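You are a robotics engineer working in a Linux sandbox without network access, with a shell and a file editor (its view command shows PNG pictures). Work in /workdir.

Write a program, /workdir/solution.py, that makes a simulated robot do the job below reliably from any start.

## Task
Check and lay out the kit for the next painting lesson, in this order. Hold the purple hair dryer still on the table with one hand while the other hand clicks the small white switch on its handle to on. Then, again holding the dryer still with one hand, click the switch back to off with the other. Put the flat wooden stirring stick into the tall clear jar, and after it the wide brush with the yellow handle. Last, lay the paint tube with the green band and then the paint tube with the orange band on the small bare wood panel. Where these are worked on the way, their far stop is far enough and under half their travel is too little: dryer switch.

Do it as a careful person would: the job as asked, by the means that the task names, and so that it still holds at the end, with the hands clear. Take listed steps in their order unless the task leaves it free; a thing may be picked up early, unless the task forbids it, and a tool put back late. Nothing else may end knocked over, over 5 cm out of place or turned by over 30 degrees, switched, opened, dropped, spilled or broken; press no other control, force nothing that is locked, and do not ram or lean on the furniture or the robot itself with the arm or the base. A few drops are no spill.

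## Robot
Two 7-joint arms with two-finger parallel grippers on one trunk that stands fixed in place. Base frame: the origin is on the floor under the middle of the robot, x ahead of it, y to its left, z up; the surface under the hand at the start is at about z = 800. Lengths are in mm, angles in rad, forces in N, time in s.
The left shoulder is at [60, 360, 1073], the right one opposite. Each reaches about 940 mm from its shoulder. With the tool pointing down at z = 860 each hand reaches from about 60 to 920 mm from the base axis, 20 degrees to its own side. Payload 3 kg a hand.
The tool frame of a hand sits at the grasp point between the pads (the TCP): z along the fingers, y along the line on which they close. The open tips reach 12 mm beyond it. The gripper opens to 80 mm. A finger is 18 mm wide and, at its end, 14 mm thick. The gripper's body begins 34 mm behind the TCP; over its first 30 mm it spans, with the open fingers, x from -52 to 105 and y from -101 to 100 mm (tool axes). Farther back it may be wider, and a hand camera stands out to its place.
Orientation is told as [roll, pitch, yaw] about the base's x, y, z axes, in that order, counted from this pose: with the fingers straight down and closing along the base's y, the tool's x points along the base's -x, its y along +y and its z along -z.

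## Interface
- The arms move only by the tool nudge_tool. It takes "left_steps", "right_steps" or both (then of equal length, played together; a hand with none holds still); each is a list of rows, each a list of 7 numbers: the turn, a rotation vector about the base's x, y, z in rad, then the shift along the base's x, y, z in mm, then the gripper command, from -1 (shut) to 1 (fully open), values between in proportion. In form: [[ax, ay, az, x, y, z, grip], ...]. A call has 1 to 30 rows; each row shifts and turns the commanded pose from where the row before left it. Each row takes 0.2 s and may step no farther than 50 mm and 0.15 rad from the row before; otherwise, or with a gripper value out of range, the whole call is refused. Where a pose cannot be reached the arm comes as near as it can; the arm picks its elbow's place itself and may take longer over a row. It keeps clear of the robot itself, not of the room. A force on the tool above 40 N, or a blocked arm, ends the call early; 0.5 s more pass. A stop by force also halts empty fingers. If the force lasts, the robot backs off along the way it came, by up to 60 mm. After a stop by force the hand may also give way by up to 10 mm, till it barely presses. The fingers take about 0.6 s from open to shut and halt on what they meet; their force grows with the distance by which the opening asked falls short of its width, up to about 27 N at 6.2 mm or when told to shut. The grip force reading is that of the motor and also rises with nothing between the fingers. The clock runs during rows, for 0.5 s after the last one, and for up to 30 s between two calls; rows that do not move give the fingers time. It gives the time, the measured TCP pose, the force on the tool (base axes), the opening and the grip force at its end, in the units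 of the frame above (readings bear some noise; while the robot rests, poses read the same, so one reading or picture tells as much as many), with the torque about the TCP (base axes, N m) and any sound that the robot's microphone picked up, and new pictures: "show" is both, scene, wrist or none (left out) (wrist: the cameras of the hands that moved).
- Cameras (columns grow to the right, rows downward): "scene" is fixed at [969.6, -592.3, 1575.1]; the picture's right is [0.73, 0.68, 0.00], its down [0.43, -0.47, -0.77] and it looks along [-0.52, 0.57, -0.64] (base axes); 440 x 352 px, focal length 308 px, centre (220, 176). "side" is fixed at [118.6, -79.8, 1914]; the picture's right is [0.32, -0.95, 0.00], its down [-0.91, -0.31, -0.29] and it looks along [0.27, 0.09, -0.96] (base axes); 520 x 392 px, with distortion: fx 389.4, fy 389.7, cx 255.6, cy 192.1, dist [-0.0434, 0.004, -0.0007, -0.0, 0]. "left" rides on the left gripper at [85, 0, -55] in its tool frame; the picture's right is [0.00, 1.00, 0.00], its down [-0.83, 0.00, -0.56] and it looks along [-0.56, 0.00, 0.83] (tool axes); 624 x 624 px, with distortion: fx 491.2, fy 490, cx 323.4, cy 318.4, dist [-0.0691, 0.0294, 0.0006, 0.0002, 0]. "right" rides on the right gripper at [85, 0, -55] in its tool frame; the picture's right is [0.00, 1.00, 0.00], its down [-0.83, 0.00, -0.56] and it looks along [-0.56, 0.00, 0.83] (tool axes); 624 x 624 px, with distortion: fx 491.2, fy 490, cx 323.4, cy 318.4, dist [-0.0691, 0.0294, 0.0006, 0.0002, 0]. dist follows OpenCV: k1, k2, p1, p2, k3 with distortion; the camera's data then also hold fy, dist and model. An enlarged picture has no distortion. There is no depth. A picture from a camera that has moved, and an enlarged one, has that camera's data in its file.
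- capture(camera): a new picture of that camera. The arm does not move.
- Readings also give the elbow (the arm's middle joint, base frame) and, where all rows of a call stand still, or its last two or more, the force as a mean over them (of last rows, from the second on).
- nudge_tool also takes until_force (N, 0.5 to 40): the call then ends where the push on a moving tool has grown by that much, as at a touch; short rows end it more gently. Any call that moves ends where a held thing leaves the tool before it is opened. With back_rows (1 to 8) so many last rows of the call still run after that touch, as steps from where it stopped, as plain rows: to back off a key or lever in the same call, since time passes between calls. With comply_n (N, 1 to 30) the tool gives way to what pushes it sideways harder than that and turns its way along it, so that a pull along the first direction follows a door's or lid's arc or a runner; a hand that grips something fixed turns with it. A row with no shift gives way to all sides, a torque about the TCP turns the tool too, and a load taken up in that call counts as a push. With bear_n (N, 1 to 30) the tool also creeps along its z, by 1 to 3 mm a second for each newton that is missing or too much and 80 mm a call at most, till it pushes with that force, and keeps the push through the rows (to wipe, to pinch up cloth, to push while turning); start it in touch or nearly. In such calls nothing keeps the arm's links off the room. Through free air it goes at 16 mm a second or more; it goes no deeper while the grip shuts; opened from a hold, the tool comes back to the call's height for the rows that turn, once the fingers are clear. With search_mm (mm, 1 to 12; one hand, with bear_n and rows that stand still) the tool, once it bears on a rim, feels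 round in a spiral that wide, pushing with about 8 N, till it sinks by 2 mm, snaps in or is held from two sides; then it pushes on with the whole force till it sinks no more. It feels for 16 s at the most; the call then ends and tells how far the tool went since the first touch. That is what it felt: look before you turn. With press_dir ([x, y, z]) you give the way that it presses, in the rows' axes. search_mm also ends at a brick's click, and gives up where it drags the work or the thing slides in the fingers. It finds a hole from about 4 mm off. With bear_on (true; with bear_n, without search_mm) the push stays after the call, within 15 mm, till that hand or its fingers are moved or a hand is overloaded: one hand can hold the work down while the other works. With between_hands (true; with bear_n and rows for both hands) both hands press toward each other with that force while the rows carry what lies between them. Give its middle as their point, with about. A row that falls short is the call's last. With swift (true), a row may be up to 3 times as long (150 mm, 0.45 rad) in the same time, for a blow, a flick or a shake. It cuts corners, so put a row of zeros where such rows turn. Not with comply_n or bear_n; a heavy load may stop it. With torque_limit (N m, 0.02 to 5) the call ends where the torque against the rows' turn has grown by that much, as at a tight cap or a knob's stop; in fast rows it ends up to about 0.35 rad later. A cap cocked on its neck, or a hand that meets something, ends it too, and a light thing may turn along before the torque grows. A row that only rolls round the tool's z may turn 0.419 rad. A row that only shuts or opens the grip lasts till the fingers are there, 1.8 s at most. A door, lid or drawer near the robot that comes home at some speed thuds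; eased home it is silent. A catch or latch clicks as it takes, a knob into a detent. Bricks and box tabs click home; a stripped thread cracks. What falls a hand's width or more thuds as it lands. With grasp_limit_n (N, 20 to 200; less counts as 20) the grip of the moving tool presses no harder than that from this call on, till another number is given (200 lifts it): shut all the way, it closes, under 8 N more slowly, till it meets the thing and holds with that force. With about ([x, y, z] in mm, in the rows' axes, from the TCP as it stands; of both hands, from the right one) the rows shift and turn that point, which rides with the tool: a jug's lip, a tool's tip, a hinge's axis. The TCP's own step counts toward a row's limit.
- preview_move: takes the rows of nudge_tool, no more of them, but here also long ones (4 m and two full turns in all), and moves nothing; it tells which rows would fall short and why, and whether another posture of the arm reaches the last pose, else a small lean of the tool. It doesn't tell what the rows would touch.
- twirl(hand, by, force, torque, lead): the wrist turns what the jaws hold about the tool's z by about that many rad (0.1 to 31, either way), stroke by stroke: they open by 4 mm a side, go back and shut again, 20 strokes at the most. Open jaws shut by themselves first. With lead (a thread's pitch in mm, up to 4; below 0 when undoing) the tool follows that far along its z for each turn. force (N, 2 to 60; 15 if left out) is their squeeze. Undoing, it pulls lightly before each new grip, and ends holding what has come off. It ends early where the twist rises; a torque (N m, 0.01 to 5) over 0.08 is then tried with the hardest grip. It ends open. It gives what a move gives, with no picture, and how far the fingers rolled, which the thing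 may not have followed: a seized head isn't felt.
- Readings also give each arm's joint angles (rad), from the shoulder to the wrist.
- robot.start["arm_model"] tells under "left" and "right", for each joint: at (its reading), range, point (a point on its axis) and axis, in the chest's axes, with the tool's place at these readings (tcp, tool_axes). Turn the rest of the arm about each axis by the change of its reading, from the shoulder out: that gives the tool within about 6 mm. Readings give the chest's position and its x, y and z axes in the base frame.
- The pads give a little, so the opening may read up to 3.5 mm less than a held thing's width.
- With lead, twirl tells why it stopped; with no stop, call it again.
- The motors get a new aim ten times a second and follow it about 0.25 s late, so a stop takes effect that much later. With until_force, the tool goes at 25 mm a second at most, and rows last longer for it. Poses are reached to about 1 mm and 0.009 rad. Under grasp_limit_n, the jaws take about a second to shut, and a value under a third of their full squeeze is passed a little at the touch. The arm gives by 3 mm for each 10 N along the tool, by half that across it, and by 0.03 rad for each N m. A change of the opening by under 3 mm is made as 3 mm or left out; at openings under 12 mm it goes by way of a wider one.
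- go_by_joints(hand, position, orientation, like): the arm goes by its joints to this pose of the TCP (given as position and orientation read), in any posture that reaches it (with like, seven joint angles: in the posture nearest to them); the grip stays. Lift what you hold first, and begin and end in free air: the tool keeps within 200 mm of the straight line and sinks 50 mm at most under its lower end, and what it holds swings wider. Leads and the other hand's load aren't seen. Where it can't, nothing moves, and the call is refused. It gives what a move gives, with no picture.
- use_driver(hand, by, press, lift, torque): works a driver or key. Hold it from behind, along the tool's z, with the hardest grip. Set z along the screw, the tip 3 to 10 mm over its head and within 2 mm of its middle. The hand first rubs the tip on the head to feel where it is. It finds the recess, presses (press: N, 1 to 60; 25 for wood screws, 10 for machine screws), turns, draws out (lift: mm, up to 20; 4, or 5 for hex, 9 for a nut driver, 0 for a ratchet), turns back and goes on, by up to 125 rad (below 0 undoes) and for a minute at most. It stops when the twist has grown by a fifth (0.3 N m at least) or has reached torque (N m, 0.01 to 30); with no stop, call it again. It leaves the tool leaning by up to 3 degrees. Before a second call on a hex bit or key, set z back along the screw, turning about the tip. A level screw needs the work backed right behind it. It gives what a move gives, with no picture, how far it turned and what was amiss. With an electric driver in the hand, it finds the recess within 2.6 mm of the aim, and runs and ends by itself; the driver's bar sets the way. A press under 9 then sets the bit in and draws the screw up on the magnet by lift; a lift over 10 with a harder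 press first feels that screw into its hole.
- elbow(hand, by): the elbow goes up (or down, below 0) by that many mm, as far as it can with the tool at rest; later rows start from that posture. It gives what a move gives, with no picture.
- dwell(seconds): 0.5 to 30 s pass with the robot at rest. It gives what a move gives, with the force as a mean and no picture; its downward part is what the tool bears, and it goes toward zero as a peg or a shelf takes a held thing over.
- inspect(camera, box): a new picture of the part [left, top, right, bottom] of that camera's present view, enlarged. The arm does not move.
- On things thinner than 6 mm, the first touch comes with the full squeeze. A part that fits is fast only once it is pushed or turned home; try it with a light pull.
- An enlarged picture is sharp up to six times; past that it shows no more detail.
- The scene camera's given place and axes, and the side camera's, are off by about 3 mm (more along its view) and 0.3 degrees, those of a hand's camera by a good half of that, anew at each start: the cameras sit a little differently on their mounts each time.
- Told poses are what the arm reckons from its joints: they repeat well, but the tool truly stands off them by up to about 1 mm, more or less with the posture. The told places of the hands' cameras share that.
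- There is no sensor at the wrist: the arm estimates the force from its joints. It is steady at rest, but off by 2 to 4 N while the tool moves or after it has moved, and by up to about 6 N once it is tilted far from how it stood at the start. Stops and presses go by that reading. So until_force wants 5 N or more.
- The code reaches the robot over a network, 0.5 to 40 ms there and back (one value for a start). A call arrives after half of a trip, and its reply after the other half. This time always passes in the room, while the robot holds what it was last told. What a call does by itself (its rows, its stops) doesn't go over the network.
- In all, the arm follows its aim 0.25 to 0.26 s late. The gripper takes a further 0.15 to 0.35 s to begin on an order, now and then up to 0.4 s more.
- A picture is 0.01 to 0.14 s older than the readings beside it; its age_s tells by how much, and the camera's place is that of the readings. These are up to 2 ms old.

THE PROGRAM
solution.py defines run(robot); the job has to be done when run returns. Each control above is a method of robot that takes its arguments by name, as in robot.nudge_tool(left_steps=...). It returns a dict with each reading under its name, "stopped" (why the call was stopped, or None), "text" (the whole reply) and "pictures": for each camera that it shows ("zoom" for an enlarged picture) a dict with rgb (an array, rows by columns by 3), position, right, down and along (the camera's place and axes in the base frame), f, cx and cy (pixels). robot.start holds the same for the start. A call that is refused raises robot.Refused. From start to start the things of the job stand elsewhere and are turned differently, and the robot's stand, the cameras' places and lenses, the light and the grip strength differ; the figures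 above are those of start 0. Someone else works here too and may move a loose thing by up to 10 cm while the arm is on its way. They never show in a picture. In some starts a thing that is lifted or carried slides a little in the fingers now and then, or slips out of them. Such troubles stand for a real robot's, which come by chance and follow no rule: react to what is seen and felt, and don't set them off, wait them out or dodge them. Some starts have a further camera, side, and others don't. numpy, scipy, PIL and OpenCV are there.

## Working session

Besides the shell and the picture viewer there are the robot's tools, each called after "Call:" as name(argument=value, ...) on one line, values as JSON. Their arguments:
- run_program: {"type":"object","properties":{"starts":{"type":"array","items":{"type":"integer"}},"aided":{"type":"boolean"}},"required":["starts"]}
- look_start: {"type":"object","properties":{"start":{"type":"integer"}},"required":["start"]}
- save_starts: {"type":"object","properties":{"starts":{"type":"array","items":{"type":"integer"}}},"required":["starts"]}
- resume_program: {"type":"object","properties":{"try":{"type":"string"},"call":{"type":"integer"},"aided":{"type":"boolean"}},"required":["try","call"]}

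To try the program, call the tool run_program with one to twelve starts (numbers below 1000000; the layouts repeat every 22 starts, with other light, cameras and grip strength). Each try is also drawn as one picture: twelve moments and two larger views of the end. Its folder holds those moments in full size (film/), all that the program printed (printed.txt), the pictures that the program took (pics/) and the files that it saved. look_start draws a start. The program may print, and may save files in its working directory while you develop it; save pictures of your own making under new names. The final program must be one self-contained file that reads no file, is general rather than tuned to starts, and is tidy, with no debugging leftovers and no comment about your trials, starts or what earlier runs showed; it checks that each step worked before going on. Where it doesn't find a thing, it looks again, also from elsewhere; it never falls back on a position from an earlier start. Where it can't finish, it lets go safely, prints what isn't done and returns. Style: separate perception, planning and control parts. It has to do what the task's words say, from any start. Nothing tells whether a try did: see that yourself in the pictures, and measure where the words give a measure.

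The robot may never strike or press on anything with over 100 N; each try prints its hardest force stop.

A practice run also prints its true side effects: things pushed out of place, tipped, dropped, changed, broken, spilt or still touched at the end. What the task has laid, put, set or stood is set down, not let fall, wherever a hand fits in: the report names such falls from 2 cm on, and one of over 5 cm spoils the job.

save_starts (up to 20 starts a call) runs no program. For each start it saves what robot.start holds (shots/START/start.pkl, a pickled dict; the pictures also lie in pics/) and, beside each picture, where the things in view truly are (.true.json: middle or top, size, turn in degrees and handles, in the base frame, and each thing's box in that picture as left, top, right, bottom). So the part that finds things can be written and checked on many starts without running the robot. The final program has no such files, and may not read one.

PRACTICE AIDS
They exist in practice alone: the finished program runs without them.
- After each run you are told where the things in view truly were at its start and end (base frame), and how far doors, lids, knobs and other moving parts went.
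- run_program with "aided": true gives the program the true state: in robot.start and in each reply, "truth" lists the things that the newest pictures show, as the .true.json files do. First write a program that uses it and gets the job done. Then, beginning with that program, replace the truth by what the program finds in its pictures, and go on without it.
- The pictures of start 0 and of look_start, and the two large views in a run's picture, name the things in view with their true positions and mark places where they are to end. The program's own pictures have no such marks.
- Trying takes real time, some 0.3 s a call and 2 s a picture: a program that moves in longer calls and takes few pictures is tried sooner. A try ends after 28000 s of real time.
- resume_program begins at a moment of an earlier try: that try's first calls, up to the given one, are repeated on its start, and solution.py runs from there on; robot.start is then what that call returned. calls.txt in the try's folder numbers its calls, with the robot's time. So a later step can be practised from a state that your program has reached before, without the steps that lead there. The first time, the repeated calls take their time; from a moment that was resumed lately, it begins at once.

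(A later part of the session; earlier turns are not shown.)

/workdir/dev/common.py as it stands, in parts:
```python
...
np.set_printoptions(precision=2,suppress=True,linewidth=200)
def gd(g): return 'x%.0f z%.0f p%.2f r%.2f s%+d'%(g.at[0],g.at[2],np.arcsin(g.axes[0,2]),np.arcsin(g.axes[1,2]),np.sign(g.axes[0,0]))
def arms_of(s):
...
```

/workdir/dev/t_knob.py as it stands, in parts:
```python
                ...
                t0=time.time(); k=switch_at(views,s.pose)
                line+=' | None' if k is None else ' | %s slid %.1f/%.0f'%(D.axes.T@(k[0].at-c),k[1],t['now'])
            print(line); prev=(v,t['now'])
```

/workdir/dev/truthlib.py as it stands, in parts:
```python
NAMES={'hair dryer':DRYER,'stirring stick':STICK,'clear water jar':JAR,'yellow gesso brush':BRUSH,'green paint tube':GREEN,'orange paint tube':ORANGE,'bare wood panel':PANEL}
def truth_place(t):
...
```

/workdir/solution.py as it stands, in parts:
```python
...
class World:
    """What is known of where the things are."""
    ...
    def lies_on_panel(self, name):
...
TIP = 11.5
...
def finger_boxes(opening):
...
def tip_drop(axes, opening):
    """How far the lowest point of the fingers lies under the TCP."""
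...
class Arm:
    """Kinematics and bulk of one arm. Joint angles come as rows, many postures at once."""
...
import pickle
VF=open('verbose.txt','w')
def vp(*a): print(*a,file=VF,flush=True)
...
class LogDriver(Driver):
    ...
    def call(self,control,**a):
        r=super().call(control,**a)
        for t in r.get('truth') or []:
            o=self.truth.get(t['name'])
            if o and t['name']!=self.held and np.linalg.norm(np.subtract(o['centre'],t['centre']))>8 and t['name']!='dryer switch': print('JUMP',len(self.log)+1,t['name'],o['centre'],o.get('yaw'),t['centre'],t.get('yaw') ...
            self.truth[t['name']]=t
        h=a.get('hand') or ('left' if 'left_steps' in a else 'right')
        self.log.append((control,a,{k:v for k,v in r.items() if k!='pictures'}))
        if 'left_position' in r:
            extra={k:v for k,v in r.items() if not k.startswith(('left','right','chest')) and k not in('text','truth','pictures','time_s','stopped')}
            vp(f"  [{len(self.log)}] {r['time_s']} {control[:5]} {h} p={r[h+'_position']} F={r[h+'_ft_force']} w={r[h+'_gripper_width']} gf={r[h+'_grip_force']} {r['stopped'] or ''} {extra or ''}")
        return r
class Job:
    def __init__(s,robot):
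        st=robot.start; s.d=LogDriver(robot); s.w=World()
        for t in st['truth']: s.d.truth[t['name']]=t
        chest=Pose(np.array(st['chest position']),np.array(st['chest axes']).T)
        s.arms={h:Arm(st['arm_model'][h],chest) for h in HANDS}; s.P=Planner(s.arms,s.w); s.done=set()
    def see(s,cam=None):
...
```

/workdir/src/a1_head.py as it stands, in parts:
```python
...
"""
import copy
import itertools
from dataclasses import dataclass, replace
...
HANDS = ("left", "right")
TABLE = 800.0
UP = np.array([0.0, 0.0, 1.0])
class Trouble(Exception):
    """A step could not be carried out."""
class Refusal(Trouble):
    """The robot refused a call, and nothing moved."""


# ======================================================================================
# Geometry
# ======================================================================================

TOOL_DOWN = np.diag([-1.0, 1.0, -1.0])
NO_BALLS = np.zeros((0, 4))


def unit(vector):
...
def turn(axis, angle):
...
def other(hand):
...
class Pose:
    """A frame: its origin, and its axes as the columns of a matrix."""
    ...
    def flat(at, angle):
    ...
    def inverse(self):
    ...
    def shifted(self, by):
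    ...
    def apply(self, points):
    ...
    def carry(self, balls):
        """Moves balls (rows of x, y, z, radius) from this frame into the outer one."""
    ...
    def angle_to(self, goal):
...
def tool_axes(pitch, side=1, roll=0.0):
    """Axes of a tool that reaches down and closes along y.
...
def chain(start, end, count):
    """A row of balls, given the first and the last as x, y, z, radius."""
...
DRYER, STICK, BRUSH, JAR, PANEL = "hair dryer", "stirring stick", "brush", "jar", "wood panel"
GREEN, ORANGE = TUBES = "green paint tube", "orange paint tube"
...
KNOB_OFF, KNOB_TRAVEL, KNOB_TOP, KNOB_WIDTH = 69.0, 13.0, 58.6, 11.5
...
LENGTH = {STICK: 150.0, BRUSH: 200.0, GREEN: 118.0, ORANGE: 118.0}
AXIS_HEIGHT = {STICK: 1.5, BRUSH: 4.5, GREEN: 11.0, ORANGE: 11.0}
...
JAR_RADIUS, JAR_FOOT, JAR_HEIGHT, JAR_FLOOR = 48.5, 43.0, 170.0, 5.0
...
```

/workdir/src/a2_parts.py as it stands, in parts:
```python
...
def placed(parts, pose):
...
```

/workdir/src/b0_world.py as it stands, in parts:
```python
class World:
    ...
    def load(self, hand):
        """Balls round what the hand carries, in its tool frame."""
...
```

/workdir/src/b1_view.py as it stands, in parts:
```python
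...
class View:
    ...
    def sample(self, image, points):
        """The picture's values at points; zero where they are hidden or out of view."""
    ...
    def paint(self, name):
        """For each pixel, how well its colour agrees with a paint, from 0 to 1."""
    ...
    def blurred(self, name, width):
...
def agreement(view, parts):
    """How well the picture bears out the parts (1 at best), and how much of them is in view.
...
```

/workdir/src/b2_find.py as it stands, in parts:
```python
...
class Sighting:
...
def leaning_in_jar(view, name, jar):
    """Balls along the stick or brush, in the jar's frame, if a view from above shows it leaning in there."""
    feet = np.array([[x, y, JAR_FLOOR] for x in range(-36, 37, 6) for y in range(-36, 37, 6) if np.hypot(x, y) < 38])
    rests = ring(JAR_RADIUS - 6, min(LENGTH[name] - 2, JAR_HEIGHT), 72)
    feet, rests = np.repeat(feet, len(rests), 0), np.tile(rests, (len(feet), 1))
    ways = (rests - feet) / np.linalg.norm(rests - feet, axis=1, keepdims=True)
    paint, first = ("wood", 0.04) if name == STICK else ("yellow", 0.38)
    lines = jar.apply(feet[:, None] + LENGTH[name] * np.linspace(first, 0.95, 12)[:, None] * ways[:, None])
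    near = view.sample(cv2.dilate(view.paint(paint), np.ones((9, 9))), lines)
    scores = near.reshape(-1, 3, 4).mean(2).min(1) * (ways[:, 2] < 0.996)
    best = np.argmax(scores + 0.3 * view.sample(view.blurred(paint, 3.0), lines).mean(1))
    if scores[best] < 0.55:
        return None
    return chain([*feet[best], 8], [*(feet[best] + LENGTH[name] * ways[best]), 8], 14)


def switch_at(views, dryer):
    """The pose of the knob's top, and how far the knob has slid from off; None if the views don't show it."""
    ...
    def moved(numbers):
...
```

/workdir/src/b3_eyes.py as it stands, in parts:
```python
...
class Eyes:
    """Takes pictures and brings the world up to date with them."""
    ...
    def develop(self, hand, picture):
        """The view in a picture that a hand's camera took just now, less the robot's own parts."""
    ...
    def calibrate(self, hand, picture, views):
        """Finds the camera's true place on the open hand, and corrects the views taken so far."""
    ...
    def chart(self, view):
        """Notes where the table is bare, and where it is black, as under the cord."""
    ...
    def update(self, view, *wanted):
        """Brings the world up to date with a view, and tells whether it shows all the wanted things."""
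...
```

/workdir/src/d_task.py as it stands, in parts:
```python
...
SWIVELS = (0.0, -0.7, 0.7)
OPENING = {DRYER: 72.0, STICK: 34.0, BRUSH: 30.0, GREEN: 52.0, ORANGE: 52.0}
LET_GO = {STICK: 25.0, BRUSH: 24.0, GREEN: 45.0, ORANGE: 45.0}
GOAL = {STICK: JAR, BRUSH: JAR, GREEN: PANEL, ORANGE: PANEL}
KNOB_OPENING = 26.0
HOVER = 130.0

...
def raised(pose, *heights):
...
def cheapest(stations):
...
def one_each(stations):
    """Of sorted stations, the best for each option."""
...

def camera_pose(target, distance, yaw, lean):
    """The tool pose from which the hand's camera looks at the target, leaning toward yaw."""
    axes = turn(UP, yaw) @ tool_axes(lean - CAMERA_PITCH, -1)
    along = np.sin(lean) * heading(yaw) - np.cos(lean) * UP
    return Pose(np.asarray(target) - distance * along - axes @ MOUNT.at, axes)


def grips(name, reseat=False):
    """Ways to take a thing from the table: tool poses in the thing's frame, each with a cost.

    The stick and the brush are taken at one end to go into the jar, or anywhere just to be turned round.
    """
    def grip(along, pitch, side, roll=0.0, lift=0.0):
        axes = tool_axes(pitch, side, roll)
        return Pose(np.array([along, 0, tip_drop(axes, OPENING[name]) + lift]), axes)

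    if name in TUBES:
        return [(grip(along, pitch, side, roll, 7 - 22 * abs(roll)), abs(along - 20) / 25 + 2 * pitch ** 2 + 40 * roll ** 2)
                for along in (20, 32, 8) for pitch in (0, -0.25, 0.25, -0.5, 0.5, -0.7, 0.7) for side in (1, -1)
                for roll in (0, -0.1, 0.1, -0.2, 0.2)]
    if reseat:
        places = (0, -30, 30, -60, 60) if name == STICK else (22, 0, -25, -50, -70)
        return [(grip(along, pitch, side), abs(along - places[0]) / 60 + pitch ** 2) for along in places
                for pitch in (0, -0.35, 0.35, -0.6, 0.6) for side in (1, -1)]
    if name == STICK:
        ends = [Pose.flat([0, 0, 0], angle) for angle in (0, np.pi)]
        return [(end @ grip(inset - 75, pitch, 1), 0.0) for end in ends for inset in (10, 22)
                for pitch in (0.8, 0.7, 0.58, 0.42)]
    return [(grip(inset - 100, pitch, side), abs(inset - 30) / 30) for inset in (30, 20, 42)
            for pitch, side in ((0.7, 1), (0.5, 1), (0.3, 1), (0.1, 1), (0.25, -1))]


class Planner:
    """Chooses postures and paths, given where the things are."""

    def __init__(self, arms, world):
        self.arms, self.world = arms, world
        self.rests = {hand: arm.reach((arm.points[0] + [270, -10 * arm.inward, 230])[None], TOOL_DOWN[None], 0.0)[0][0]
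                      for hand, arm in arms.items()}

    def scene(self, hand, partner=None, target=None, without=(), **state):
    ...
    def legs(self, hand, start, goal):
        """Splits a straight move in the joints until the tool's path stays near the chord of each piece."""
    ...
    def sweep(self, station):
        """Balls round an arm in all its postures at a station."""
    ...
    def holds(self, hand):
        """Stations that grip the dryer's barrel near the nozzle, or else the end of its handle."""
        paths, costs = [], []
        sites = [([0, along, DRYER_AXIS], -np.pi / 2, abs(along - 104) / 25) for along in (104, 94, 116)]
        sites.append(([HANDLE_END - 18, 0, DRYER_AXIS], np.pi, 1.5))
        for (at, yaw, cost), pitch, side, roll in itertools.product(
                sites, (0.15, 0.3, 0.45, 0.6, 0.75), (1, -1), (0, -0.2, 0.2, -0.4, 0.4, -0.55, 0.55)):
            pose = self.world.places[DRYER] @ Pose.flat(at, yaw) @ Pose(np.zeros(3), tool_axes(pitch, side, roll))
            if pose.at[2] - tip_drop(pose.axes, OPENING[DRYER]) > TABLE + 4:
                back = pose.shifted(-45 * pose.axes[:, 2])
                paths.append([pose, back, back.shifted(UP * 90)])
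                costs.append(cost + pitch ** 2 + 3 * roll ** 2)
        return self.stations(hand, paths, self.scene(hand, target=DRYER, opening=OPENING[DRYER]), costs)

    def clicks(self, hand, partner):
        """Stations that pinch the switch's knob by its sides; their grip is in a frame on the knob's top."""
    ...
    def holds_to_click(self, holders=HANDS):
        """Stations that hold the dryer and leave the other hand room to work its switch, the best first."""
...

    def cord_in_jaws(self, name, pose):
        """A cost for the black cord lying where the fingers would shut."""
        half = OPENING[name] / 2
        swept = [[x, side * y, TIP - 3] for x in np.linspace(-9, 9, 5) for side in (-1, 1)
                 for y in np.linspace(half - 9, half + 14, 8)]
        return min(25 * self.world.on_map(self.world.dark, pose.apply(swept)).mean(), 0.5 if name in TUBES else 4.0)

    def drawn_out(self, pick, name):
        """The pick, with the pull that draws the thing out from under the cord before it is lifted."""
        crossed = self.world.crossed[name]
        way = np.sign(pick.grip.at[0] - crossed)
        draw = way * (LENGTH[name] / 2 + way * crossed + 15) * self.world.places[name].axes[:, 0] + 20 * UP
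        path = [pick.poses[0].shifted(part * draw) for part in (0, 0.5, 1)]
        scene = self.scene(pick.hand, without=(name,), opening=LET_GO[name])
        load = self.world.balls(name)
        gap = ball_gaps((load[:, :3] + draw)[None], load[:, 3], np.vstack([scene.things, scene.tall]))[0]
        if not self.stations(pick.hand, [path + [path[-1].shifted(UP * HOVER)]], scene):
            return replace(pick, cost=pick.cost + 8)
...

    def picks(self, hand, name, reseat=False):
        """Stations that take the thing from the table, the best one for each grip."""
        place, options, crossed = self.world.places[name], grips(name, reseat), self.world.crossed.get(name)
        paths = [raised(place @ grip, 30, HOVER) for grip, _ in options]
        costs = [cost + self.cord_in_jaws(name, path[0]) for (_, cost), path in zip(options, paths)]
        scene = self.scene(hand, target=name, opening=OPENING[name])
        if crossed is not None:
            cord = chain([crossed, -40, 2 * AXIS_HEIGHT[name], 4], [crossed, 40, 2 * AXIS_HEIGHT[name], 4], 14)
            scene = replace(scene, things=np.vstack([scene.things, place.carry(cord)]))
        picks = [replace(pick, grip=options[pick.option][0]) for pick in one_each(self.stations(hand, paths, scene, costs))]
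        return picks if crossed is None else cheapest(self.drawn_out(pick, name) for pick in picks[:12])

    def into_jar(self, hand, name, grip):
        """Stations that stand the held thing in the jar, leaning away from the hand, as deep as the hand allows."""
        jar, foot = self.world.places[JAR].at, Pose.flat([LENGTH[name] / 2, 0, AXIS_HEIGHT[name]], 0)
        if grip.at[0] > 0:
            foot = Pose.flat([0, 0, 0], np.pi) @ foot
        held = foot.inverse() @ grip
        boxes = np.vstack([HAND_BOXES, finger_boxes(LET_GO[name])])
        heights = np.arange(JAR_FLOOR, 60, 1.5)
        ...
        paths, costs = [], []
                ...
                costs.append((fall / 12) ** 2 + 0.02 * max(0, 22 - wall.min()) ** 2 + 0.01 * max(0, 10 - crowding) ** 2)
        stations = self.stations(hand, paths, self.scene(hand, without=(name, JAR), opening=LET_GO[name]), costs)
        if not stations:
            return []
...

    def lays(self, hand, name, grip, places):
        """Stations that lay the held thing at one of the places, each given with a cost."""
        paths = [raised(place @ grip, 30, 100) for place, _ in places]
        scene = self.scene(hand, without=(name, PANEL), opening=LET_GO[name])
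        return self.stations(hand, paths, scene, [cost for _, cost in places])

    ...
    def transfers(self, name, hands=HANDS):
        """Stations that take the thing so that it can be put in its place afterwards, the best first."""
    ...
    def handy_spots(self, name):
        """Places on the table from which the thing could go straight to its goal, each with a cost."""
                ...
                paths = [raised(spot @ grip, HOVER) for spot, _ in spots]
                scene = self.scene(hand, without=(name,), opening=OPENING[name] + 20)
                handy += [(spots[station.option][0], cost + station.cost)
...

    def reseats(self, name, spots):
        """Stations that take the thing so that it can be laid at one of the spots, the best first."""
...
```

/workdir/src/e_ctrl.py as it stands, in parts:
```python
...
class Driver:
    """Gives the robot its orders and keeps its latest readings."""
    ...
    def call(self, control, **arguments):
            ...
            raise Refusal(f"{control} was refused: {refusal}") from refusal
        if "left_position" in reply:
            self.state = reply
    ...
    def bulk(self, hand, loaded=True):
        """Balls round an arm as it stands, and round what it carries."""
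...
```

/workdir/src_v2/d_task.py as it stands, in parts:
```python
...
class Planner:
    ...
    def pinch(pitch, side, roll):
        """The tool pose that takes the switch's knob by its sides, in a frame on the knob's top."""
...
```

View /workdir/tmp/m1.png

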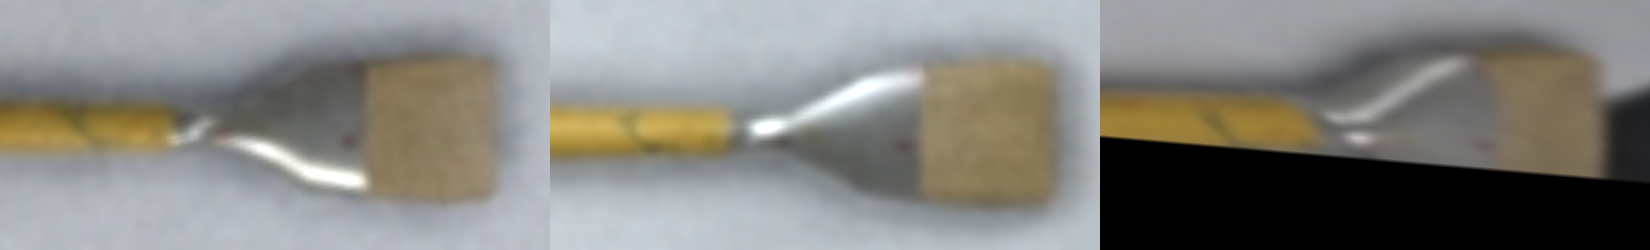

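```bash
cd /workdir && python - <<'E'
s=open('src/d_task.py').read()
def rep(a,b,n=1):
    global s
    assert s.count(a)>=1,a
    s=s.replace(a,b)
rep('''OPENING = {DRYER: 72.0, STICK: 34.0, BRUSH: 30.0, GREEN: 52.0, ORANGE: 52.0}
LET_GO = {STICK: 25.0, BRUSH: 24.0, GREEN: 45.0, ORANGE: 45.0}
''','')
rep("KNOB_OPENING = 26.0\n","DRYER_OPENING, KNOB_OPENING = 72.0, 26.0\n")
rep("OPENING[DRYER]","DRYER_OPENING")
old=s[s.index("def grips(name"):s.index("class Planner")]
rep(old,'''def width_at(name, along):
    """How wide a thing is where it is gripped."""
    if name == BRUSH:
        return 27.0 if along > 50 else 7.5
    return 15.0 if name == STICK else 32.0


def opening_for(name, along):
    return width_at(name, along) + 20


def letting_go(name, grip):
    return max(24.0, width_at(name, grip.at[0]) + 11)


def grips(name, reseat=False):
    """Ways to take a thing from the table: tool poses in the thing's frame, each with a cost.

    The stick and the brush are taken at one end to go into the jar, or anywhere just to be turned round.
    """
    def grip(along, pitch, side, roll=0.0, lift=0.0):
        axes = tool_axes(pitch, side, roll)
        return Pose(np.array([along, 0, tip_drop(axes, opening_for(name, along)) + lift]), axes)

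    if name in TUBES:
        return [(grip(along, pitch, side, roll, 7 - 22 * abs(roll)), abs(along - 20) / 25 + 2 * pitch ** 2 + 40 * roll ** 2)
                for along in (20, 32, 8) for pitch in (0, -0.25, 0.25, -0.5, 0.5, -0.7, 0.7) for side in (1, -1)
                for roll in (0, -0.1, 0.1, -0.2, 0.2)]
    if reseat:
        places = (0, -30, 30, -62, 62) if name == STICK else (22, 0, -25, -50, 68, -82)
        return [(grip(along, pitch, side), abs(along - places[0]) / 60 + pitch ** 2) for along in places
                for pitch in (0, -0.35, 0.35, -0.65, 0.65) for side in (1, -1)]
    if name == STICK:
        return [(grip(end * (75 - inset), -end * pitch, -end), 0.0) for end in (-1, 1) for inset in (10, 22)
                for pitch in (0.8, 0.7, 0.58, 0.42)]
    return [(grip(along, -np.sign(along) * pitch, -np.sign(along) * side), cost)
            for along, cost in ((-70, 0.0), (-80, 0.35), (-58, 0.4), (69, 1.5))
            for pitch, side in ((0.7, 1), (0.5, 1), (0.3, 1), (0.1, 1), (0.25, -1))]


''')
rep('''    def cord_in_jaws(self, name, pose):
        """A cost for the black cord lying where the fingers would shut."""
        half = OPENING[name] / 2
''','''    def cord_in_jaws(self, name, grip):
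        """A cost for the black cord lying where the fingers would shut."""
        half, pose = opening_for(name, grip.at[0]) / 2, self.world.places[name] @ grip
''')
rep("scene = self.scene(pick.hand, without=(name,), opening=LET_GO[name])","scene = self.scene(pick.hand, without=(name,), opening=letting_go(name, pick.grip))")
old=s[s.index("        place, options, crossed = "):s.index("    def into_jar")]
rep(old,'''        place, options, crossed = self.world.places[name], grips(name, reseat), self.world.crossed.get(name)
        scene, picks = self.scene(hand, target=name), []
        if crossed is not None:
            cord = chain([crossed, -40, 2 * AXIS_HEIGHT[name], 4], [crossed, 40, 2 * AXIS_HEIGHT[name], 4], 14)
            scene = replace(scene, things=np.vstack([scene.things, place.carry(cord)]))
        openings = [opening_for(name, grip.at[0]) for grip, _ in options]
        for opening in set(openings):
            costs = [cost + self.cord_in_jaws(name, grip) if needed == opening else np.inf
                     for (grip, cost), needed in zip(options, openings)]
            stations = self.stations(hand, [raised(place @ grip, 30, HOVER) for grip, _ in options],
                                     replace(scene, opening=opening), costs)
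            picks += [replace(pick, grip=options[pick.option][0]) for pick in one_each(stations)]
        return cheapest(picks if crossed is None else (self.drawn_out(pick, name) for pick in cheapest(picks)[:12]))

''')
rep("finger_boxes(LET_GO[name])","finger_boxes(letting_go(name, grip))")
rep('''        stations = self.stations(hand, paths, self.scene(hand, without=(name, JAR), opening=LET_GO[name]), costs)
''','''        scene = self.scene(hand, without=(name, JAR), opening=letting_go(name, grip))
        stations = self.stations(hand, paths, scene, costs)
''')
rep("without=(name, PANEL), opening=LET_GO[name])","without=(name, PANEL), opening=letting_go(name, grip))")
rep("opening=OPENING[name] + 20)","opening=opening_for(name, grip.at[0]) + 20)")
open('src/d_task.py','w').write(s)
s=open('src/b2_find.py').read()
old=s[s.index('''    paint, first = ("wood"'''):s.index("    return chain([*feet[best], 8]")]
rep(old,'''    paint, spans = ("wood", [(0.04, 0.95)]) if name == STICK else ("yellow", [(0.38, 0.95), (0.05, 0.63)])
    feet, ways = np.tile(feet, (len(spans), 1)), np.tile(ways, (len(spans), 1))
    parts = np.repeat([np.linspace(*span, 12) for span in spans], len(rests), 0)
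    lines = jar.apply(feet[:, None] + LENGTH[name] * parts[..., None] * ways[:, None])
    near = view.sample(cv2.dilate(view.paint(paint), np.ones((9, 9))), lines)
    scores = near.reshape(-1, 3, 4).mean(2).min(1) * (ways[:, 2] < 0.996)
    best = np.argmax(scores + 0.3 * view.sample(view.blurred(paint, 3.0), lines).mean(1))
    if scores[best] < 0.55:
        return None
''')
open('src/b2_find.py','w').write(s)
E
cat >> src/e_ctrl.py <<'E'

    def steps(self, hand, rows):
        grip = float(np.clip(self.openings[hand] / 40 - 1, -1, 1))
        return [[*map(float, row), grip] for row in rows]

    def rows_to(self, hand, goal, stride, count=1):
        """At least count even rows of turn and shift that lead the tool straight to a pose."""
        now = self.pose(hand)
        move = np.r_[Rotation.from_matrix(goal.axes @ now.axes.T).as_rotvec(), goal.at - now.at]
        count = int(np.ceil(max(count, np.linalg.norm(move[3:]) / stride, np.linalg.norm(move[:3]) / 0.12)))
        return [move / count] * count

    def play(self, hand, rows, **options):
        """Plays rows with the grip as it is. Tells why they were cut short, if they were."""
        steps = self.steps(hand, rows)
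        for first in range(0, len(steps), 30):
            stopped = self.call("nudge_tool", **{f"{hand}_steps": steps[first:first + 30]}, **options)["stopped"]
            if stopped:
                return stopped
        return None

    def check(self, hand, stopped=None):
        """Raises Trouble if the hand has lost its load, or if its move was cut short."""
        if hand in self.world.held:
            name, grip = self.world.held[hand]
            if self.width(hand) < 0.5 * width_at(name, grip.at[0]) or (stopped and self.is_empty(hand)):
                del self.world.held[hand]
                self.world.lately[name] = (self.pose(hand) @ grip.inverse()).at
                raise Trouble(f"the {name} slipped out of the {hand} hand")
        if stopped:
            raise Trouble(stopped)

    def is_empty(self, hand):
        """Gives the shut fingers time to close on nothing, and tells whether they did."""
        self.call("dwell", seconds=1.0)
        return self.width(hand) < 3

    def slide(self, hand, goal, stride=30.0, **options):
        """Moves the tool in a straight line through free air."""
        self.check(hand, self.play(hand, self.rows_to(hand, goal, stride), **options))

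    def shift(self, hand, by, stride=30.0, **options):
        self.slide(hand, self.pose(hand).shifted(by), stride, **options)

    def feel(self, hand, goal, stride, force):
        """Moves the tool toward a pose until it touches something, and tells how far from the pose it ended."""
        self.play(hand, self.rows_to(hand, goal, stride), until_force=force)
        self.check(hand)
        return float(np.linalg.norm(goal.at - self.pose(hand).at))

    def jaws(self, hand, opening, **options):
        if opening != self.openings[hand]:
            self.openings[hand] = opening
            self.play(hand, [np.zeros(6)], **options)
        return self.width(hand)

    def slide_both(self, goals, **options):
        count = max(len(self.rows_to(hand, goal, 40.0)) for hand, goal in goals.items())
        steps = {f"{hand}_steps": self.steps(hand, self.rows_to(hand, goal, 40.0, count)) for hand, goal in goals.items()}
        return self.call("nudge_tool", **steps, **options)

    def swing(self, hand, joints):
        """Moves the arm by its joints into a posture; if that is refused, leads the tool along the same way."""
        arm = self.arms[hand]
        pose = arm.pose(joints)
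        orientation = Rotation.from_matrix(pose.axes @ TOOL_DOWN).as_euler("xyz")
        try:
            self.check(hand, self.call("go_by_joints", hand=hand, position=pose.at.tolist(),
                                       orientation=orientation.tolist(), like=joints.tolist())["stopped"])
        except Refusal:
            start = self.joints(hand)
            for between in np.linspace(start, joints, int(np.abs(joints - start).max() / 0.25) + 2)[1:]:
                self.slide(hand, arm.pose(between))


class Mover:
    """Takes the arms about along planned routes, and works the fingers."""

    def __init__(self, driver, planner):
        self.driver, self.planner, self.world = driver, planner, driver.world

    def surroundings(self, hand, partner=NO_BALLS):
        """The obstacles for an arm as things stand now."""
        return self.planner.scene(hand, np.vstack([self.driver.bulk(other(hand)), partner]), load=self.world.load(hand),
                                  opening=self.driver.width(hand))

    def travel(self, hand, goal):
        """Takes the arm to a posture, and tells whether there was a way."""
        start = self.driver.joints(hand)
        if np.abs(goal - start).max() < 0.03:
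            return True
        route = self.planner.route(hand, start, goal, self.surroundings(hand))
        for before, after in zip([start, *route or []], route or []):
            for joints in self.planner.legs(hand, before, after):
                self.driver.swing(hand, joints)
        return route is not None

    def is_at(self, hand, pose, shift=45.0, angle=0.3):
        now = self.driver.pose(hand)
        return np.linalg.norm(now.at - pose.at) < shift and now.angle_to(pose) < angle

    def rest(self, hand):
        goal = self.planner.rests[hand]
        if np.abs(self.driver.joints(hand) - goal).max() > 0.15 and not self.travel(hand, goal):
            self.driver.shift(hand, 80 * UP)
            if not self.travel(hand, goal):
                raise Trouble(f"the {hand} arm has no way back")

    def go_to(self, stations, opening=None, alone=True):
        """Takes a hand to the outer end of the first station that it can get to; alone, once the other arm rests."""
        for station in one_each_hand_first(stations)[:10]:
            if alone:
                self.rest(other(station.hand))
            if opening:
                self.driver.jaws(station.hand, opening(station))
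            if self.travel(station.hand, station.joints[-1]):
                return station
        raise Trouble("no arm can get there")

    def nearby(self, stations):
        """The best of the stations whose outer end is close to where its hand is now, if there is one."""
        def gap(station):
            return np.abs(station.joints[-1] - self.driver.joints(station.hand)).max()

        close = [station for station in stations if self.is_at(station.hand, station.poses[-1]) and gap(station) < 0.9]
        return min(close, key=lambda station: station.cost + gap(station), default=None)

    def grasp(self, pick, name, place):
        """Lowers the open hand over the thing, shuts it, and lifts the thing."""
        driver, hand, goal = self.driver, pick.hand, place @ pick.grip
        driver.slide(hand, goal.shifted(25 * UP))
        if name in TUBES:
            short = driver.feel(hand, goal, 3.0, 8)
        else:
            short = driver.feel(hand, goal.shifted(5 * UP), 4.0, 8)
            for _ in range(2):
                if short < 3 and driver.pose(hand).at[2] > goal.at[2] + 2.2:
                    driver.feel(hand, goal.shifted(-3 * UP), 1.0, 5)
        if short > 4:
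            raise Trouble(f"the fingers met something over the {name}")
        width = driver.jaws(hand, 0.0, grasp_limit_n=20 if name in TUBES else 200)
        expected = width_at(name, pick.grip.at[0])
        if abs(width - expected) > 3 + 0.12 * expected:
            driver.jaws(hand, opening_for(name, pick.grip.at[0]))
            raise Trouble(f"the fingers did not shut on the {name} as they should")
        self.world.held[hand] = name, Pose(np.r_[pick.grip.at[:2], driver.pose(hand).at[2] - place.at[2]], pick.grip.axes)
        del self.world.places[name]
        self.world.crossed.pop(name, None)
        driver.shift(hand, 30 * UP if pick.draw is None else pick.draw, 10.0 if pick.draw is None else 5.0)
        driver.shift(hand, (HOVER - 30) * UP)

    def release(self, hand):
        name, grip = self.world.held.pop(hand)
        self.driver.jaws(hand, letting_go(name, grip))
        place = self.driver.pose(hand) @ grip.inverse()
        self.world.lately[name] = place.at
        return place

    def lay(self, station):
        """Lowers the held thing until it lies, lets go and rises."""
        driver, hand, goal = self.driver, station.hand, station.poses[0]
        name = self.world.held[hand][0]
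        driver.slide(hand, station.poses[-1])
        driver.slide(hand, station.poses[1])
        deep = goal.shifted(-3 * UP)
        if driver.feel(hand, deep, 1.5, 5) > 7 and driver.feel(hand, deep, 1.0, 5) > 22:
            driver.slide(hand, station.poses[-1])
            raise Trouble(f"something is in the way under the {name}")
        if name not in TUBES:
            driver.shift(hand, 1.5 * UP)
        place = self.release(hand)
        self.world.places[name] = Pose.flat(np.r_[place.at[:2], TABLE], place.yaw)
        driver.shift(hand, 100 * UP)

    def stand_in_jar(self, station):
        """Lowers the held thing into the jar, lets go and backs away."""
        driver, hand = self.driver, station.hand
        name = self.world.held[hand][0]
        deep, _, high = station.poses
        driver.slide(hand, high)
        above = deep.shifted(unit(high.at - deep.at) * 12)
        if driver.feel(hand, above, 5.0, 7) > 5 and driver.feel(hand, above, 2.0, 6) > 12:
            driver.slide(hand, high, 15.0)
            raise Trouble(f"the {name} met something on its way into the jar")
        driver.feel(hand, deep.shifted(-UP * (2.0 if name == BRUSH else 0.0)), 1.5, 5)
        self.release(hand)
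        driver.shift(hand, 50 * UP - 40 * driver.pose(hand).axes[:, 2], 15.0)
        driver.shift(hand, 60 * UP)

    def flick(self, hand, pinch, way):
        """Pinches the switch's knob, slides it to its stop and lets go. Tells how wide the fingers stood on it."""
        driver = self.driver
        driver.slide(hand, pinch.shifted(12 * UP), 10.0)
        driver.feel(hand, pinch, 2.0, 7)
        width = driver.jaws(hand, 0.0, grasp_limit_n=20)
        if abs(width - KNOB_WIDTH) < 2:
            driver.feel(hand, driver.pose(hand).shifted(way), 1.2, 14)
        driver.jaws(hand, KNOB_OPENING)
        driver.shift(hand, 75 * UP)
        return width

    def withdraw(self, hand):
        """Opens an empty hand a little and takes the hand straight up, clear of whatever it was at."""
        driver = self.driver
        if hand not in self.world.held:
            driver.jaws(hand, min(80.0, max(driver.width(hand) + 14 * (driver.openings[hand] == 0), 24.0)))
        pose = driver.pose(hand)
        lowest = pose.carry(np.vstack([[0, 0, 0, TIP], self.world.load(hand)]))[:, 2].min()
        over_jar = JAR in self.world.lately and np.linalg.norm((pose.at - self.world.lately[JAR])[:2]) < 110
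        rise = TABLE + (JAR_HEIGHT + 60 if over_jar else HOVER) - lowest
        if rise > 10:
            driver.shift(hand, rise * UP, 15.0)
E
python - <<'E'
s=open('/workdir/src/d_task.py').read()
s=s.replace('''def camera_pose(''','''def one_each_hand_first(stations):
    """The stations, with each hand's best few ahead of all the others."""
    ranks = {hand: itertools.count() for hand in HANDS}
    return [station for _, station in sorted(((next(ranks[station.hand]) // 3, station) for station in stations),
                                             key=lambda pair: pair[0])]


def camera_pose(''')
open('/workdir/src/d_task.py','w').write(s)
E
cat > src/f_job.py <<'E'


# ======================================================================================
# The job
# ======================================================================================

ATTEMPTS = 7
LOOKS = 5
SEARCH_POINTS = np.array([[x, y, TABLE] for x in (340, 570, 800) for y in (-350, -120, 110, 340)], float)


class Job:
    """The steps of the job, each checked by a look, and tried again where it went wrong."""

    def __init__(self, robot):
        start = robot.start
        chest = Pose(np.array(start["chest position"]), np.array(start["chest axes"]).T)
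        arms = {hand: Arm(start["arm_model"][hand], chest) for hand in HANDS}
        self.world = World()
        self.driver = Driver(robot, arms, self.world)
        self.eyes = Eyes(self.driver, self.world)
        self.planner = Planner(arms, self.world)
        self.mover = Mover(self.driver, self.planner)
        self.was_on = False
        self.let_go = set()

    def run(self):
        steps = [("look over the table", self.survey), ("switch the hair dryer on and off again", self.check_dryer)]
        steps += [(f"put the {name} {'into' if GOAL[name] == JAR else 'on'} the {GOAL[name]}",
                   lambda name=name: self.lay_out(name)) for name in GOAL]
        steps.append(("make sure that both tubes lie on the panel", self.check_panel))
        while steps and self.attempt(*steps[0]):
            steps.pop(0)
        self.clear_hands()
        print("Not done: " + "; ".join(title for title, _ in steps) if steps else "Done.")

    def attempt(self, title, action):
        for _ in range(ATTEMPTS):
            try:
                action()
                return True
            except Trouble as trouble:
                print(f"Trouble while trying to {title}: {trouble}")
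                self.recover()
        return False

    def recover(self):
        """Gets both hands clear of the things, the one with a thing in its fingers last."""
        for hand in sorted(HANDS, key=lambda hand: self.driver.openings[hand] == 0):
            with contextlib.suppress(Trouble):
                self.mover.withdraw(hand)

    def clear_hands(self):
        """Sets down whatever is still held, and takes both arms out of the way."""
        for hand in list(self.world.held):
            self.attempt("set down what is held", lambda: self.set_down(hand) if hand in self.world.held else None)
        for hand in HANDS + HANDS:
            with contextlib.suppress(Trouble):
                self.mover.rest(hand)

    # ---- looking ----

    def survey(self):
        """Looks at the far and the near half of the table with both hands."""
        views, pictures = {hand: [] for hand in HANDS}, {}
        for x, sides, tilt in ((600, (200, -200), 0.0), (400, (240, -180), 0.35)):
            goals = {hand: Pose(np.array([x, y, TABLE + 450]), turn([0, 1, 0], tilt) @ TOOL_DOWN)
                     for hand, y in zip(HANDS, sides)}
            pictures = self.driver.slide_both(goals, show="wrist")["pictures"]
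            for hand in HANDS:
                views[hand].append(self.eyes.develop(hand, pictures[hand]))
        for hand in HANDS:
            self.eyes.calibrate(hand, pictures[hand], views[hand])
        views = [view for pair in zip(*views.values()) for view in pair]
        for view in views:
            self.eyes.chart(view)
        for name in THINGS:
            self.eyes.seek(views[::-1], name)

    def look(self, hand, *wanted):
        return self.eyes.update(self.eyes.take(hand), *wanted)

    def view_of(self, target, distances=(330, 400, 520), leans=(0.0, 0.25, 0.5, 0.8)):
        """Takes a free hand to where its camera looks down on a point, and takes a picture."""
        stations = cheapest(station for hand in HANDS if hand not in self.world.held
                            for station in self.planner.views(hand, self.driver.joints(hand), target,
                                                              self.planner.scene(hand), distances, leans))
        return self.eyes.take(self.mover.go_to(stations, lambda _: 80.0).hand)

    def find(self, *names):
        """Searches the table for those of the things whose place is not known, beginning where they last were."""
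        for name in names:
            last = np.r_[self.world.lately.get(name, SEARCH_POINTS.mean(0))[:2], TABLE]
            for target in [last, *sorted(SEARCH_POINTS, key=lambda point: np.linalg.norm(point - last))]:
                if name not in self.world.places:
                    with contextlib.suppress(OutOfReach):
                        self.eyes.update(self.view_of(target + (name == JAR) * 100 * UP), name)
            if name not in self.world.places:
                self.eyes.mistaken[name].clear()
                raise Lost(f"the {name} is nowhere to be seen")

    def confirm(self, hand, name):
        """Looks at a thing from close by, and tells whether it is in view."""
        expected = self.world.places[name].at
        if self.look(hand, name):
            return True
        if name in self.world.places:
            self.eyes.update(self.view_of(expected), name)
        if name not in self.world.places:
            self.eyes.mistaken[name].append(expected)
        return False

    def watch(self, put, name):
        """Has the free hand look at where the other one is about to put its load. Returns that hand's view."""
        hand = other(put.hand)
        target = self.world.places[name].at + (name == JAR) * 110 * UP
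        scene = self.mover.surroundings(hand, self.planner.sweep(put))
        stations = self.planner.views(hand, self.driver.joints(hand), target, scene, (420, 520, 660), (0.6, 0.4, 0.8, 1.05))
        with contextlib.suppress(OutOfReach):
            self.mover.go_to(stations, lambda _: 80.0, alone=False)
        view = self.eyes.take(hand)
        self.eyes.update(view, name)
        return view

    # ---- the dryer ----

    def hold_dryer(self):
        """Grips the dryer where it lies, and returns the station of the hand that holds it."""
        driver = self.driver
        for _ in range(LOOKS):
            self.find(DRYER)
            planned = self.world.places[DRYER]
            hold = self.mover.go_to(self.planner.holds_to_click(), lambda _: DRYER_OPENING)
            hand = hold.hand
            for pose in hold.poses[:0:-1]:
                driver.slide(hand, self.world.places[DRYER] @ planned.inverse() @ pose)
                if not self.confirm(hand, DRYER) or differs(self.world.places[DRYER], planned, 15, 0.1):
                    self.mover.withdraw(hand)
                    break
            else:
                hold.poses = [self.world.places[DRYER] @ planned.inverse() @ pose for pose in hold.poses]
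                if driver.feel(hand, hold.poses[0], 5.0, 8) > 8:
                    raise Trouble("the fingers met something over the hair dryer")
                if not 22 < driver.jaws(hand, 0.0, grasp_limit_n=200) < 60:
                    raise Trouble("the fingers did not shut on the hair dryer")
                return hold
        raise Trouble("the hair dryer is not where it seemed to be")

    def see_switch(self, hand, *earlier):
        """Looks at the switch. Returns the view, the pose of the knob's top, and how far it has slid toward on."""
        view = self.eyes.take(hand)
        found = self.eyes.update(view, DRYER) and switch_at([*earlier, view], self.world.places[DRYER])
        if not found:
            raise Trouble("the switch is not to be seen")
        return view, *found

    def set_switch(self, click, holder, on):
        """Slides the switch to on or to off, until a look shows it there."""
        driver, hand, lift = self.driver, click.hand, 0.0
        for _ in range(LOOKS):
            view, knob, slid = self.see_switch(hand)
            if slid > 0.7 * KNOB_TRAVEL if on else slid < 0.3 * KNOB_TRAVEL:
                return
            driver.slide(hand, (knob @ click.grip).shifted(24 * UP), 15.0)
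            _, knob, slid = self.see_switch(hand, view)
            if driver.width(holder) < 22:
                raise Trouble("the hair dryer is no longer held")
            left = KNOB_TRAVEL - slid if on else slid
            way = (KNOB_TRAVEL + 2 if left > 0.7 * KNOB_TRAVEL else left + 3) * knob.axes[:, 0] * (-1 if on else 1)
            width = self.mover.flick(hand, (knob @ click.grip).shifted(lift * UP), way)
            lift += 1.5 if width > KNOB_WIDTH + 2 else -1.2
        raise Trouble("the switch does not move")

    def check_dryer(self):
        driver = self.driver
        hold = self.hold_dryer()
        hand = other(hold.hand)
        click = self.mover.go_to(self.planner.clicks(hand, driver.bulk(hold.hand)), lambda _: KNOB_OPENING, alone=False)
        if not self.was_on:
            self.set_switch(click, hold.hand, on=True)
            self.was_on = True
        self.set_switch(click, hold.hand, on=False)
        driver.slide(hand, click.poses[-1])
        self.mover.rest(hand)
        driver.jaws(hold.hand, DRYER_OPENING)
        for pose in hold.poses[1:]:
            driver.slide(hold.hand, pose)

    # ---- the kit ----

    def take(self, name):
        """Picks the thing up so that it can go to its goal, turning it round on the table first if need be."""
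        for _ in range(LOOKS + 2):
            self.find(GOAL[name], name)
            picks, spots = self.planner.transfers(name), None
            if not picks:
                spots = self.planner.handy_spots(name)
                picks = self.planner.reseats(name, spots)
            planned = self.mover.go_to(picks, lambda pick: opening_for(name, pick.grip.at[0]))
            hand = planned.hand
            if not self.confirm(hand, name):
                continue
            pick = self.mover.nearby([pick for pick in self.planner.picks(hand, name, reseat=bool(spots))
                                      if pick.option == planned.option and pick.cost < planned.cost + 2.5])
            if pick is None:
                continue
            place = self.world.places[name]
            self.driver.slide(hand, pick.poses[-1])
            self.driver.slide(hand, pick.poses[0].shifted(45 * UP))
            self.look(hand, name)
            if name not in self.world.places or differs(self.world.places[name], place, 8, 0.15):
                self.mover.withdraw(hand)
                continue
            self.mover.grasp(pick, name, self.world.places[name])
            if not spots:
                return
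            self.set_down(hand, spots)
        raise Trouble(f"the {name} is not where it seemed to be")

    def set_down(self, hand, spots=None):
        """Lays the held thing on the bare table."""
        name, grip = self.world.held[hand]
        spots = spots or self.planner.spots(name, self.driver.pose(hand).at)
        self.mover.lay(self.mover.go_to(self.planner.lays(hand, name, grip, spots)))

    def put(self, hand):
        """Takes the held thing to its goal, makes sure of the goal and of the grip, and puts it there."""
        name = self.world.held[hand][0]
        goal = GOAL[name]
        for _ in range(LOOKS):
            self.find(goal)
            puts = self.planner.puts(hand, *self.world.held[hand])
            if not puts:
                self.set_down(hand)
                raise Trouble(f"the {name} can't get to the {goal} as it is held")
            put = self.mover.go_to(puts)
            views = [self.eyes.take(hand)]
            if goal == JAR or not self.eyes.update(views[0], goal):
                if goal not in self.world.places:
                    continue
                views.append(self.watch(put, goal))
            if goal not in self.world.places:
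                continue
            if goal == JAR:
                self.world.held[hand] = name, grip_seen(views, name, self.driver.pose(hand), self.world.held[hand][1])
            puts = self.planner.puts(hand, *self.world.held[hand])
            put = self.mover.nearby([each for each in puts if each.cost < puts[0].cost + 2.5])
            if put:
                (self.mover.stand_in_jar if goal == JAR else self.mover.lay)(put)
                self.let_go.add(name)
                return
        raise Trouble(f"the {goal} is not where it seemed to be")

    def is_in_place(self, name):
        """Looks from above whether the thing is in the jar or on the panel."""
        goal = GOAL[name]
        for distance in (240, 330):
            self.find(goal)
            target = self.world.places[goal].at + (JAR_HEIGHT if goal == JAR else 60) * UP
            view = self.view_of(target, (distance, distance + 60), (0.0, 0.12, 0.3))
            if goal == PANEL and self.eyes.update(view, goal, name):
                return self.world.lies_on_panel(name)
            if goal == JAR and self.eyes.update(view, goal):
                balls = leaning_in_jar(view, name, self.world.places[JAR])
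                if balls is not None:
                    self.world.in_jar[name] = balls
                    return True
        return False

    def lay_out(self, name):
        if not self.world.held:
            if name in self.world.lately and name not in self.world.places and self.is_in_place(name):
                return
            self.take(name)
        self.put(*self.world.held)
        if not self.is_in_place(name):
            raise Trouble(f"the {name} is not seen in its place")

    def check_panel(self):
        for name in TUBES:
            if not self.world.lies_on_panel(name) and (self.world.held or not self.is_in_place(name)):
                self.lay_out(name)


def differs(pose, planned, shift, angle):
    return np.linalg.norm((pose.at - planned.at)[:2]) > shift or pose.angle_to(planned) > angle


def run(robot):
    Job(robot).run()
E
python - <<'E'
s=open('/workdir/src/a1_head.py').read()
s=s.replace('import copy\n','import contextlib\nimport copy\n')
s=s.replace('''    """The robot refused a call, and nothing moved."""
''','''    """The robot refused a call, and nothing moved."""


class OutOfReach(Trouble):
    """No arm has a way to the place."""


class Lost(Trouble):
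    """A thing was not found anywhere on the table."""
''')
open('/workdir/src/a1_head.py','w').write(s)
s=open('/workdir/src/e_ctrl.py').read()
s=s.replace('raise Trouble("no arm can get there")','raise OutOfReach("no arm can get there")')
open('/workdir/src/e_ctrl.py','w').write(s)
E
cat > dev/logwrap.py <<'E'


# ---------------- DEV LOGGING (not part of the final program) ----------------
import pickle,time,traceback,sys
VF=open('verbose.txt','w')
def vp(*a): print(*a,file=VF,flush=True)
np.set_printoptions(precision=1,suppress=True,linewidth=200)
LOG=[]; TRUTH={}
_call=Driver.call
def call(self,control,**a):
    try: r=_call(self,control,**a)
    except Refusal as e:
        vp('  REFUSED',e); print('REFUSED',str(e)[:150]); raise
    held=[n for n,_ in self.world.held.values()]
    for t in r.get('truth') or []:
        o=TRUTH.get(t['name'])
        if o and NAMES.get(t['name']) not in held and np.linalg.norm(np.subtract(o['centre'],t['centre']))>6 and t['name']!='dryer switch': vp('JUMP',len(LOG)+1,t['name'],o['centre'],o.get('yaw'),t['centre'],t.get('yaw'))
        TRUTH[t['name']]=t
    h=a.get('hand') or a.get('camera') or ('left' if 'left_steps' in a else 'right')
    LOG.append((control,a,{k:v for k,v in r.items() if k!='pictures'},{'held':{k:(n,g.at,g.axes) for k,(n,g) in self.world.held.items()},'places':{n:(p.at,p.yaw) for n,p in self.world.places.items()}}))
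    if 'left_position' in r: vp(f"  [{len(LOG)}] {r['time_s']} {control[:5]} {h} p={r[h+'_position']} F={r[h+'_ft_force']} w={r[h+'_gripper_width']} {(r['stopped'] or '')[:130]}")
    else: vp(f"  [{len(LOG)}] {control} {h}")
    return r
Driver.call=call
def trace(cls,name,show=None):
    f=getattr(cls,name)
    def g(self,*a,**k):
        vp('>',name,*[x for x in a if isinstance(x,(str,bool))],*k.items()); t=time.process_time(); r=f(self,*a,**k)
        if show: vp('<',name,show(r),'%.1fs'%(time.process_time()-t))
        return r
    setattr(cls,name,g)
def gd(g): return 'x%.0f z%.0f p%.2f r%.2f s%+d'%(g.at[0],g.at[2],np.arcsin(g.axes[0,2]),np.arcsin(g.axes[1,2]),np.sign(g.axes[0,0]))
def st(s): return s and '%s cost %.1f %s %s'%(s.hand,s.cost,s.poses[0].at,gd(s.grip) if s.grip else '')
for n in ('survey','hold_dryer','set_switch','take','put','set_down','watch','view_of','recover'): trace(Job,n)
trace(Job,'is_in_place',str); trace(Job,'confirm',str); trace(Job,'see_switch',lambda r:'%s slid %.1f'%(r[1].at,r[2])+(' true %s %s'%(TRUTH['dryer switch']['centre'],TRUTH['dryer switch']['now']) if 'dryer switch' in TRUTH else ''))
trace(Mover,'go_to',st); trace(Mover,'nearby',st)
for n in ('grasp','lay','stand_in_jar','flick'): trace(Mover,n)
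_record=Eyes.record
def record(self,name,s,view):
    _record(self,name,s,view); e=''
    for k,t in TRUTH.items():
        if NAMES.get(k)==name: d=truth_place(t).inverse()@s.pose; e='err %s %.1f'%(d.at[:2],np.degrees(d.yaw))
    vp('    saw',name,s.pose.at,'%.0f q%.2f sh%.2f'%(np.degrees(s.pose.yaw),s.quality,s.share),e,'' if self.world.crossed.get(name) is None else 'CROSSED %.0f'%self.world.crossed[name])
Eyes.record=record
_seek=Eyes.seek
def seek(self,views,name):
    r=_seek(self,views,name)
    if len(views)==1 or not r: vp('    SEEK',name,r); print('seek',name,r,'@',len(LOG))
    return r
Eyes.seek=seek
_grip_seen=grip_seen
def grip_seen(views,name,tool,grip):
    g=_grip_seen(views,name,tool,grip); o=(tool@g.inverse()).at; t=[t['centre'] for k,t in TRUTH.items() if NAMES.get(k)==name]
    vp('    GRIP',gd(grip),'->',gd(g),o,t,[np.round(agreement(v,placed(PARTS[name],tool@g.inverse())),2).tolist() for v in views])
    if g is not grip: print('grip',gd(grip),'->',gd(g),'@',len(LOG))
    return g
_print=print
def print(*a,**k):
    _print(*a,**k)
    if 'file' not in k: _print('PRINT',*a,file=VF,flush=True)
def run(robot):
    for t in robot.start.get('truth') or []: TRUTH[t['name']]=t
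    try: Job(robot).run()
    except Exception: print(traceback.format_exc()[-900:])
    finally:
        pickle.dump(LOG,open('log.pkl','wb')); vp('cpu',time.process_time())
E
cat > dev/build.sh <<'E'
#!/bin/bash
cd /workdir
if [ "$1" = final ]; then cat src/[a-f]*.py > solution.py; else cat src/[a-f]*.py dev/truthlib.py dev/logwrap.py > solution.py; fi
python -c "import ast;ast.parse(open('solution.py').read())" && wc -l solution.py
E
chmod +x dev/build.sh; dev/build.sh; python -m pyflakes solution.py 2>&1 | head; python dev/t_plan.py 1 2 14 15 | cut -c1-150
```

```text
python3.13: No module named pyflakesTraceback (most recent call last):
  File "<string>", line 1, in <module>
    import ast;ast.parse(open('solution.py').read())
               ~~~~~~~~~^^^^^^^^^^^^^^^^^^^^^^^^^^^^
    return compile(source, filename, mode, flags,
                   _feature_version=feature_version, optimize=optimize)
  File "<unknown>", line 1548
    for before, after in zip([start, *route or []], route or []):
                                            ^^
SyntaxError: invalid syntax
Traceback (most recent call last):
  File "/workdir/dev/t_plan.py", line 1, in <module>
    exec(open('/workdir/dev/common.py').read())
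    ~~~~^^^^^^^^^^^^^^^^^^^^^^^^^^^^^^^^^^^^^^^
  File "<string>", line 3, in <module>
  File "/workdir/src/e_ctrl.py", line 132
    for before, after in zip([start, *route or []], route or []):
                                            ^^
SyntaxError: invalid syntax
```

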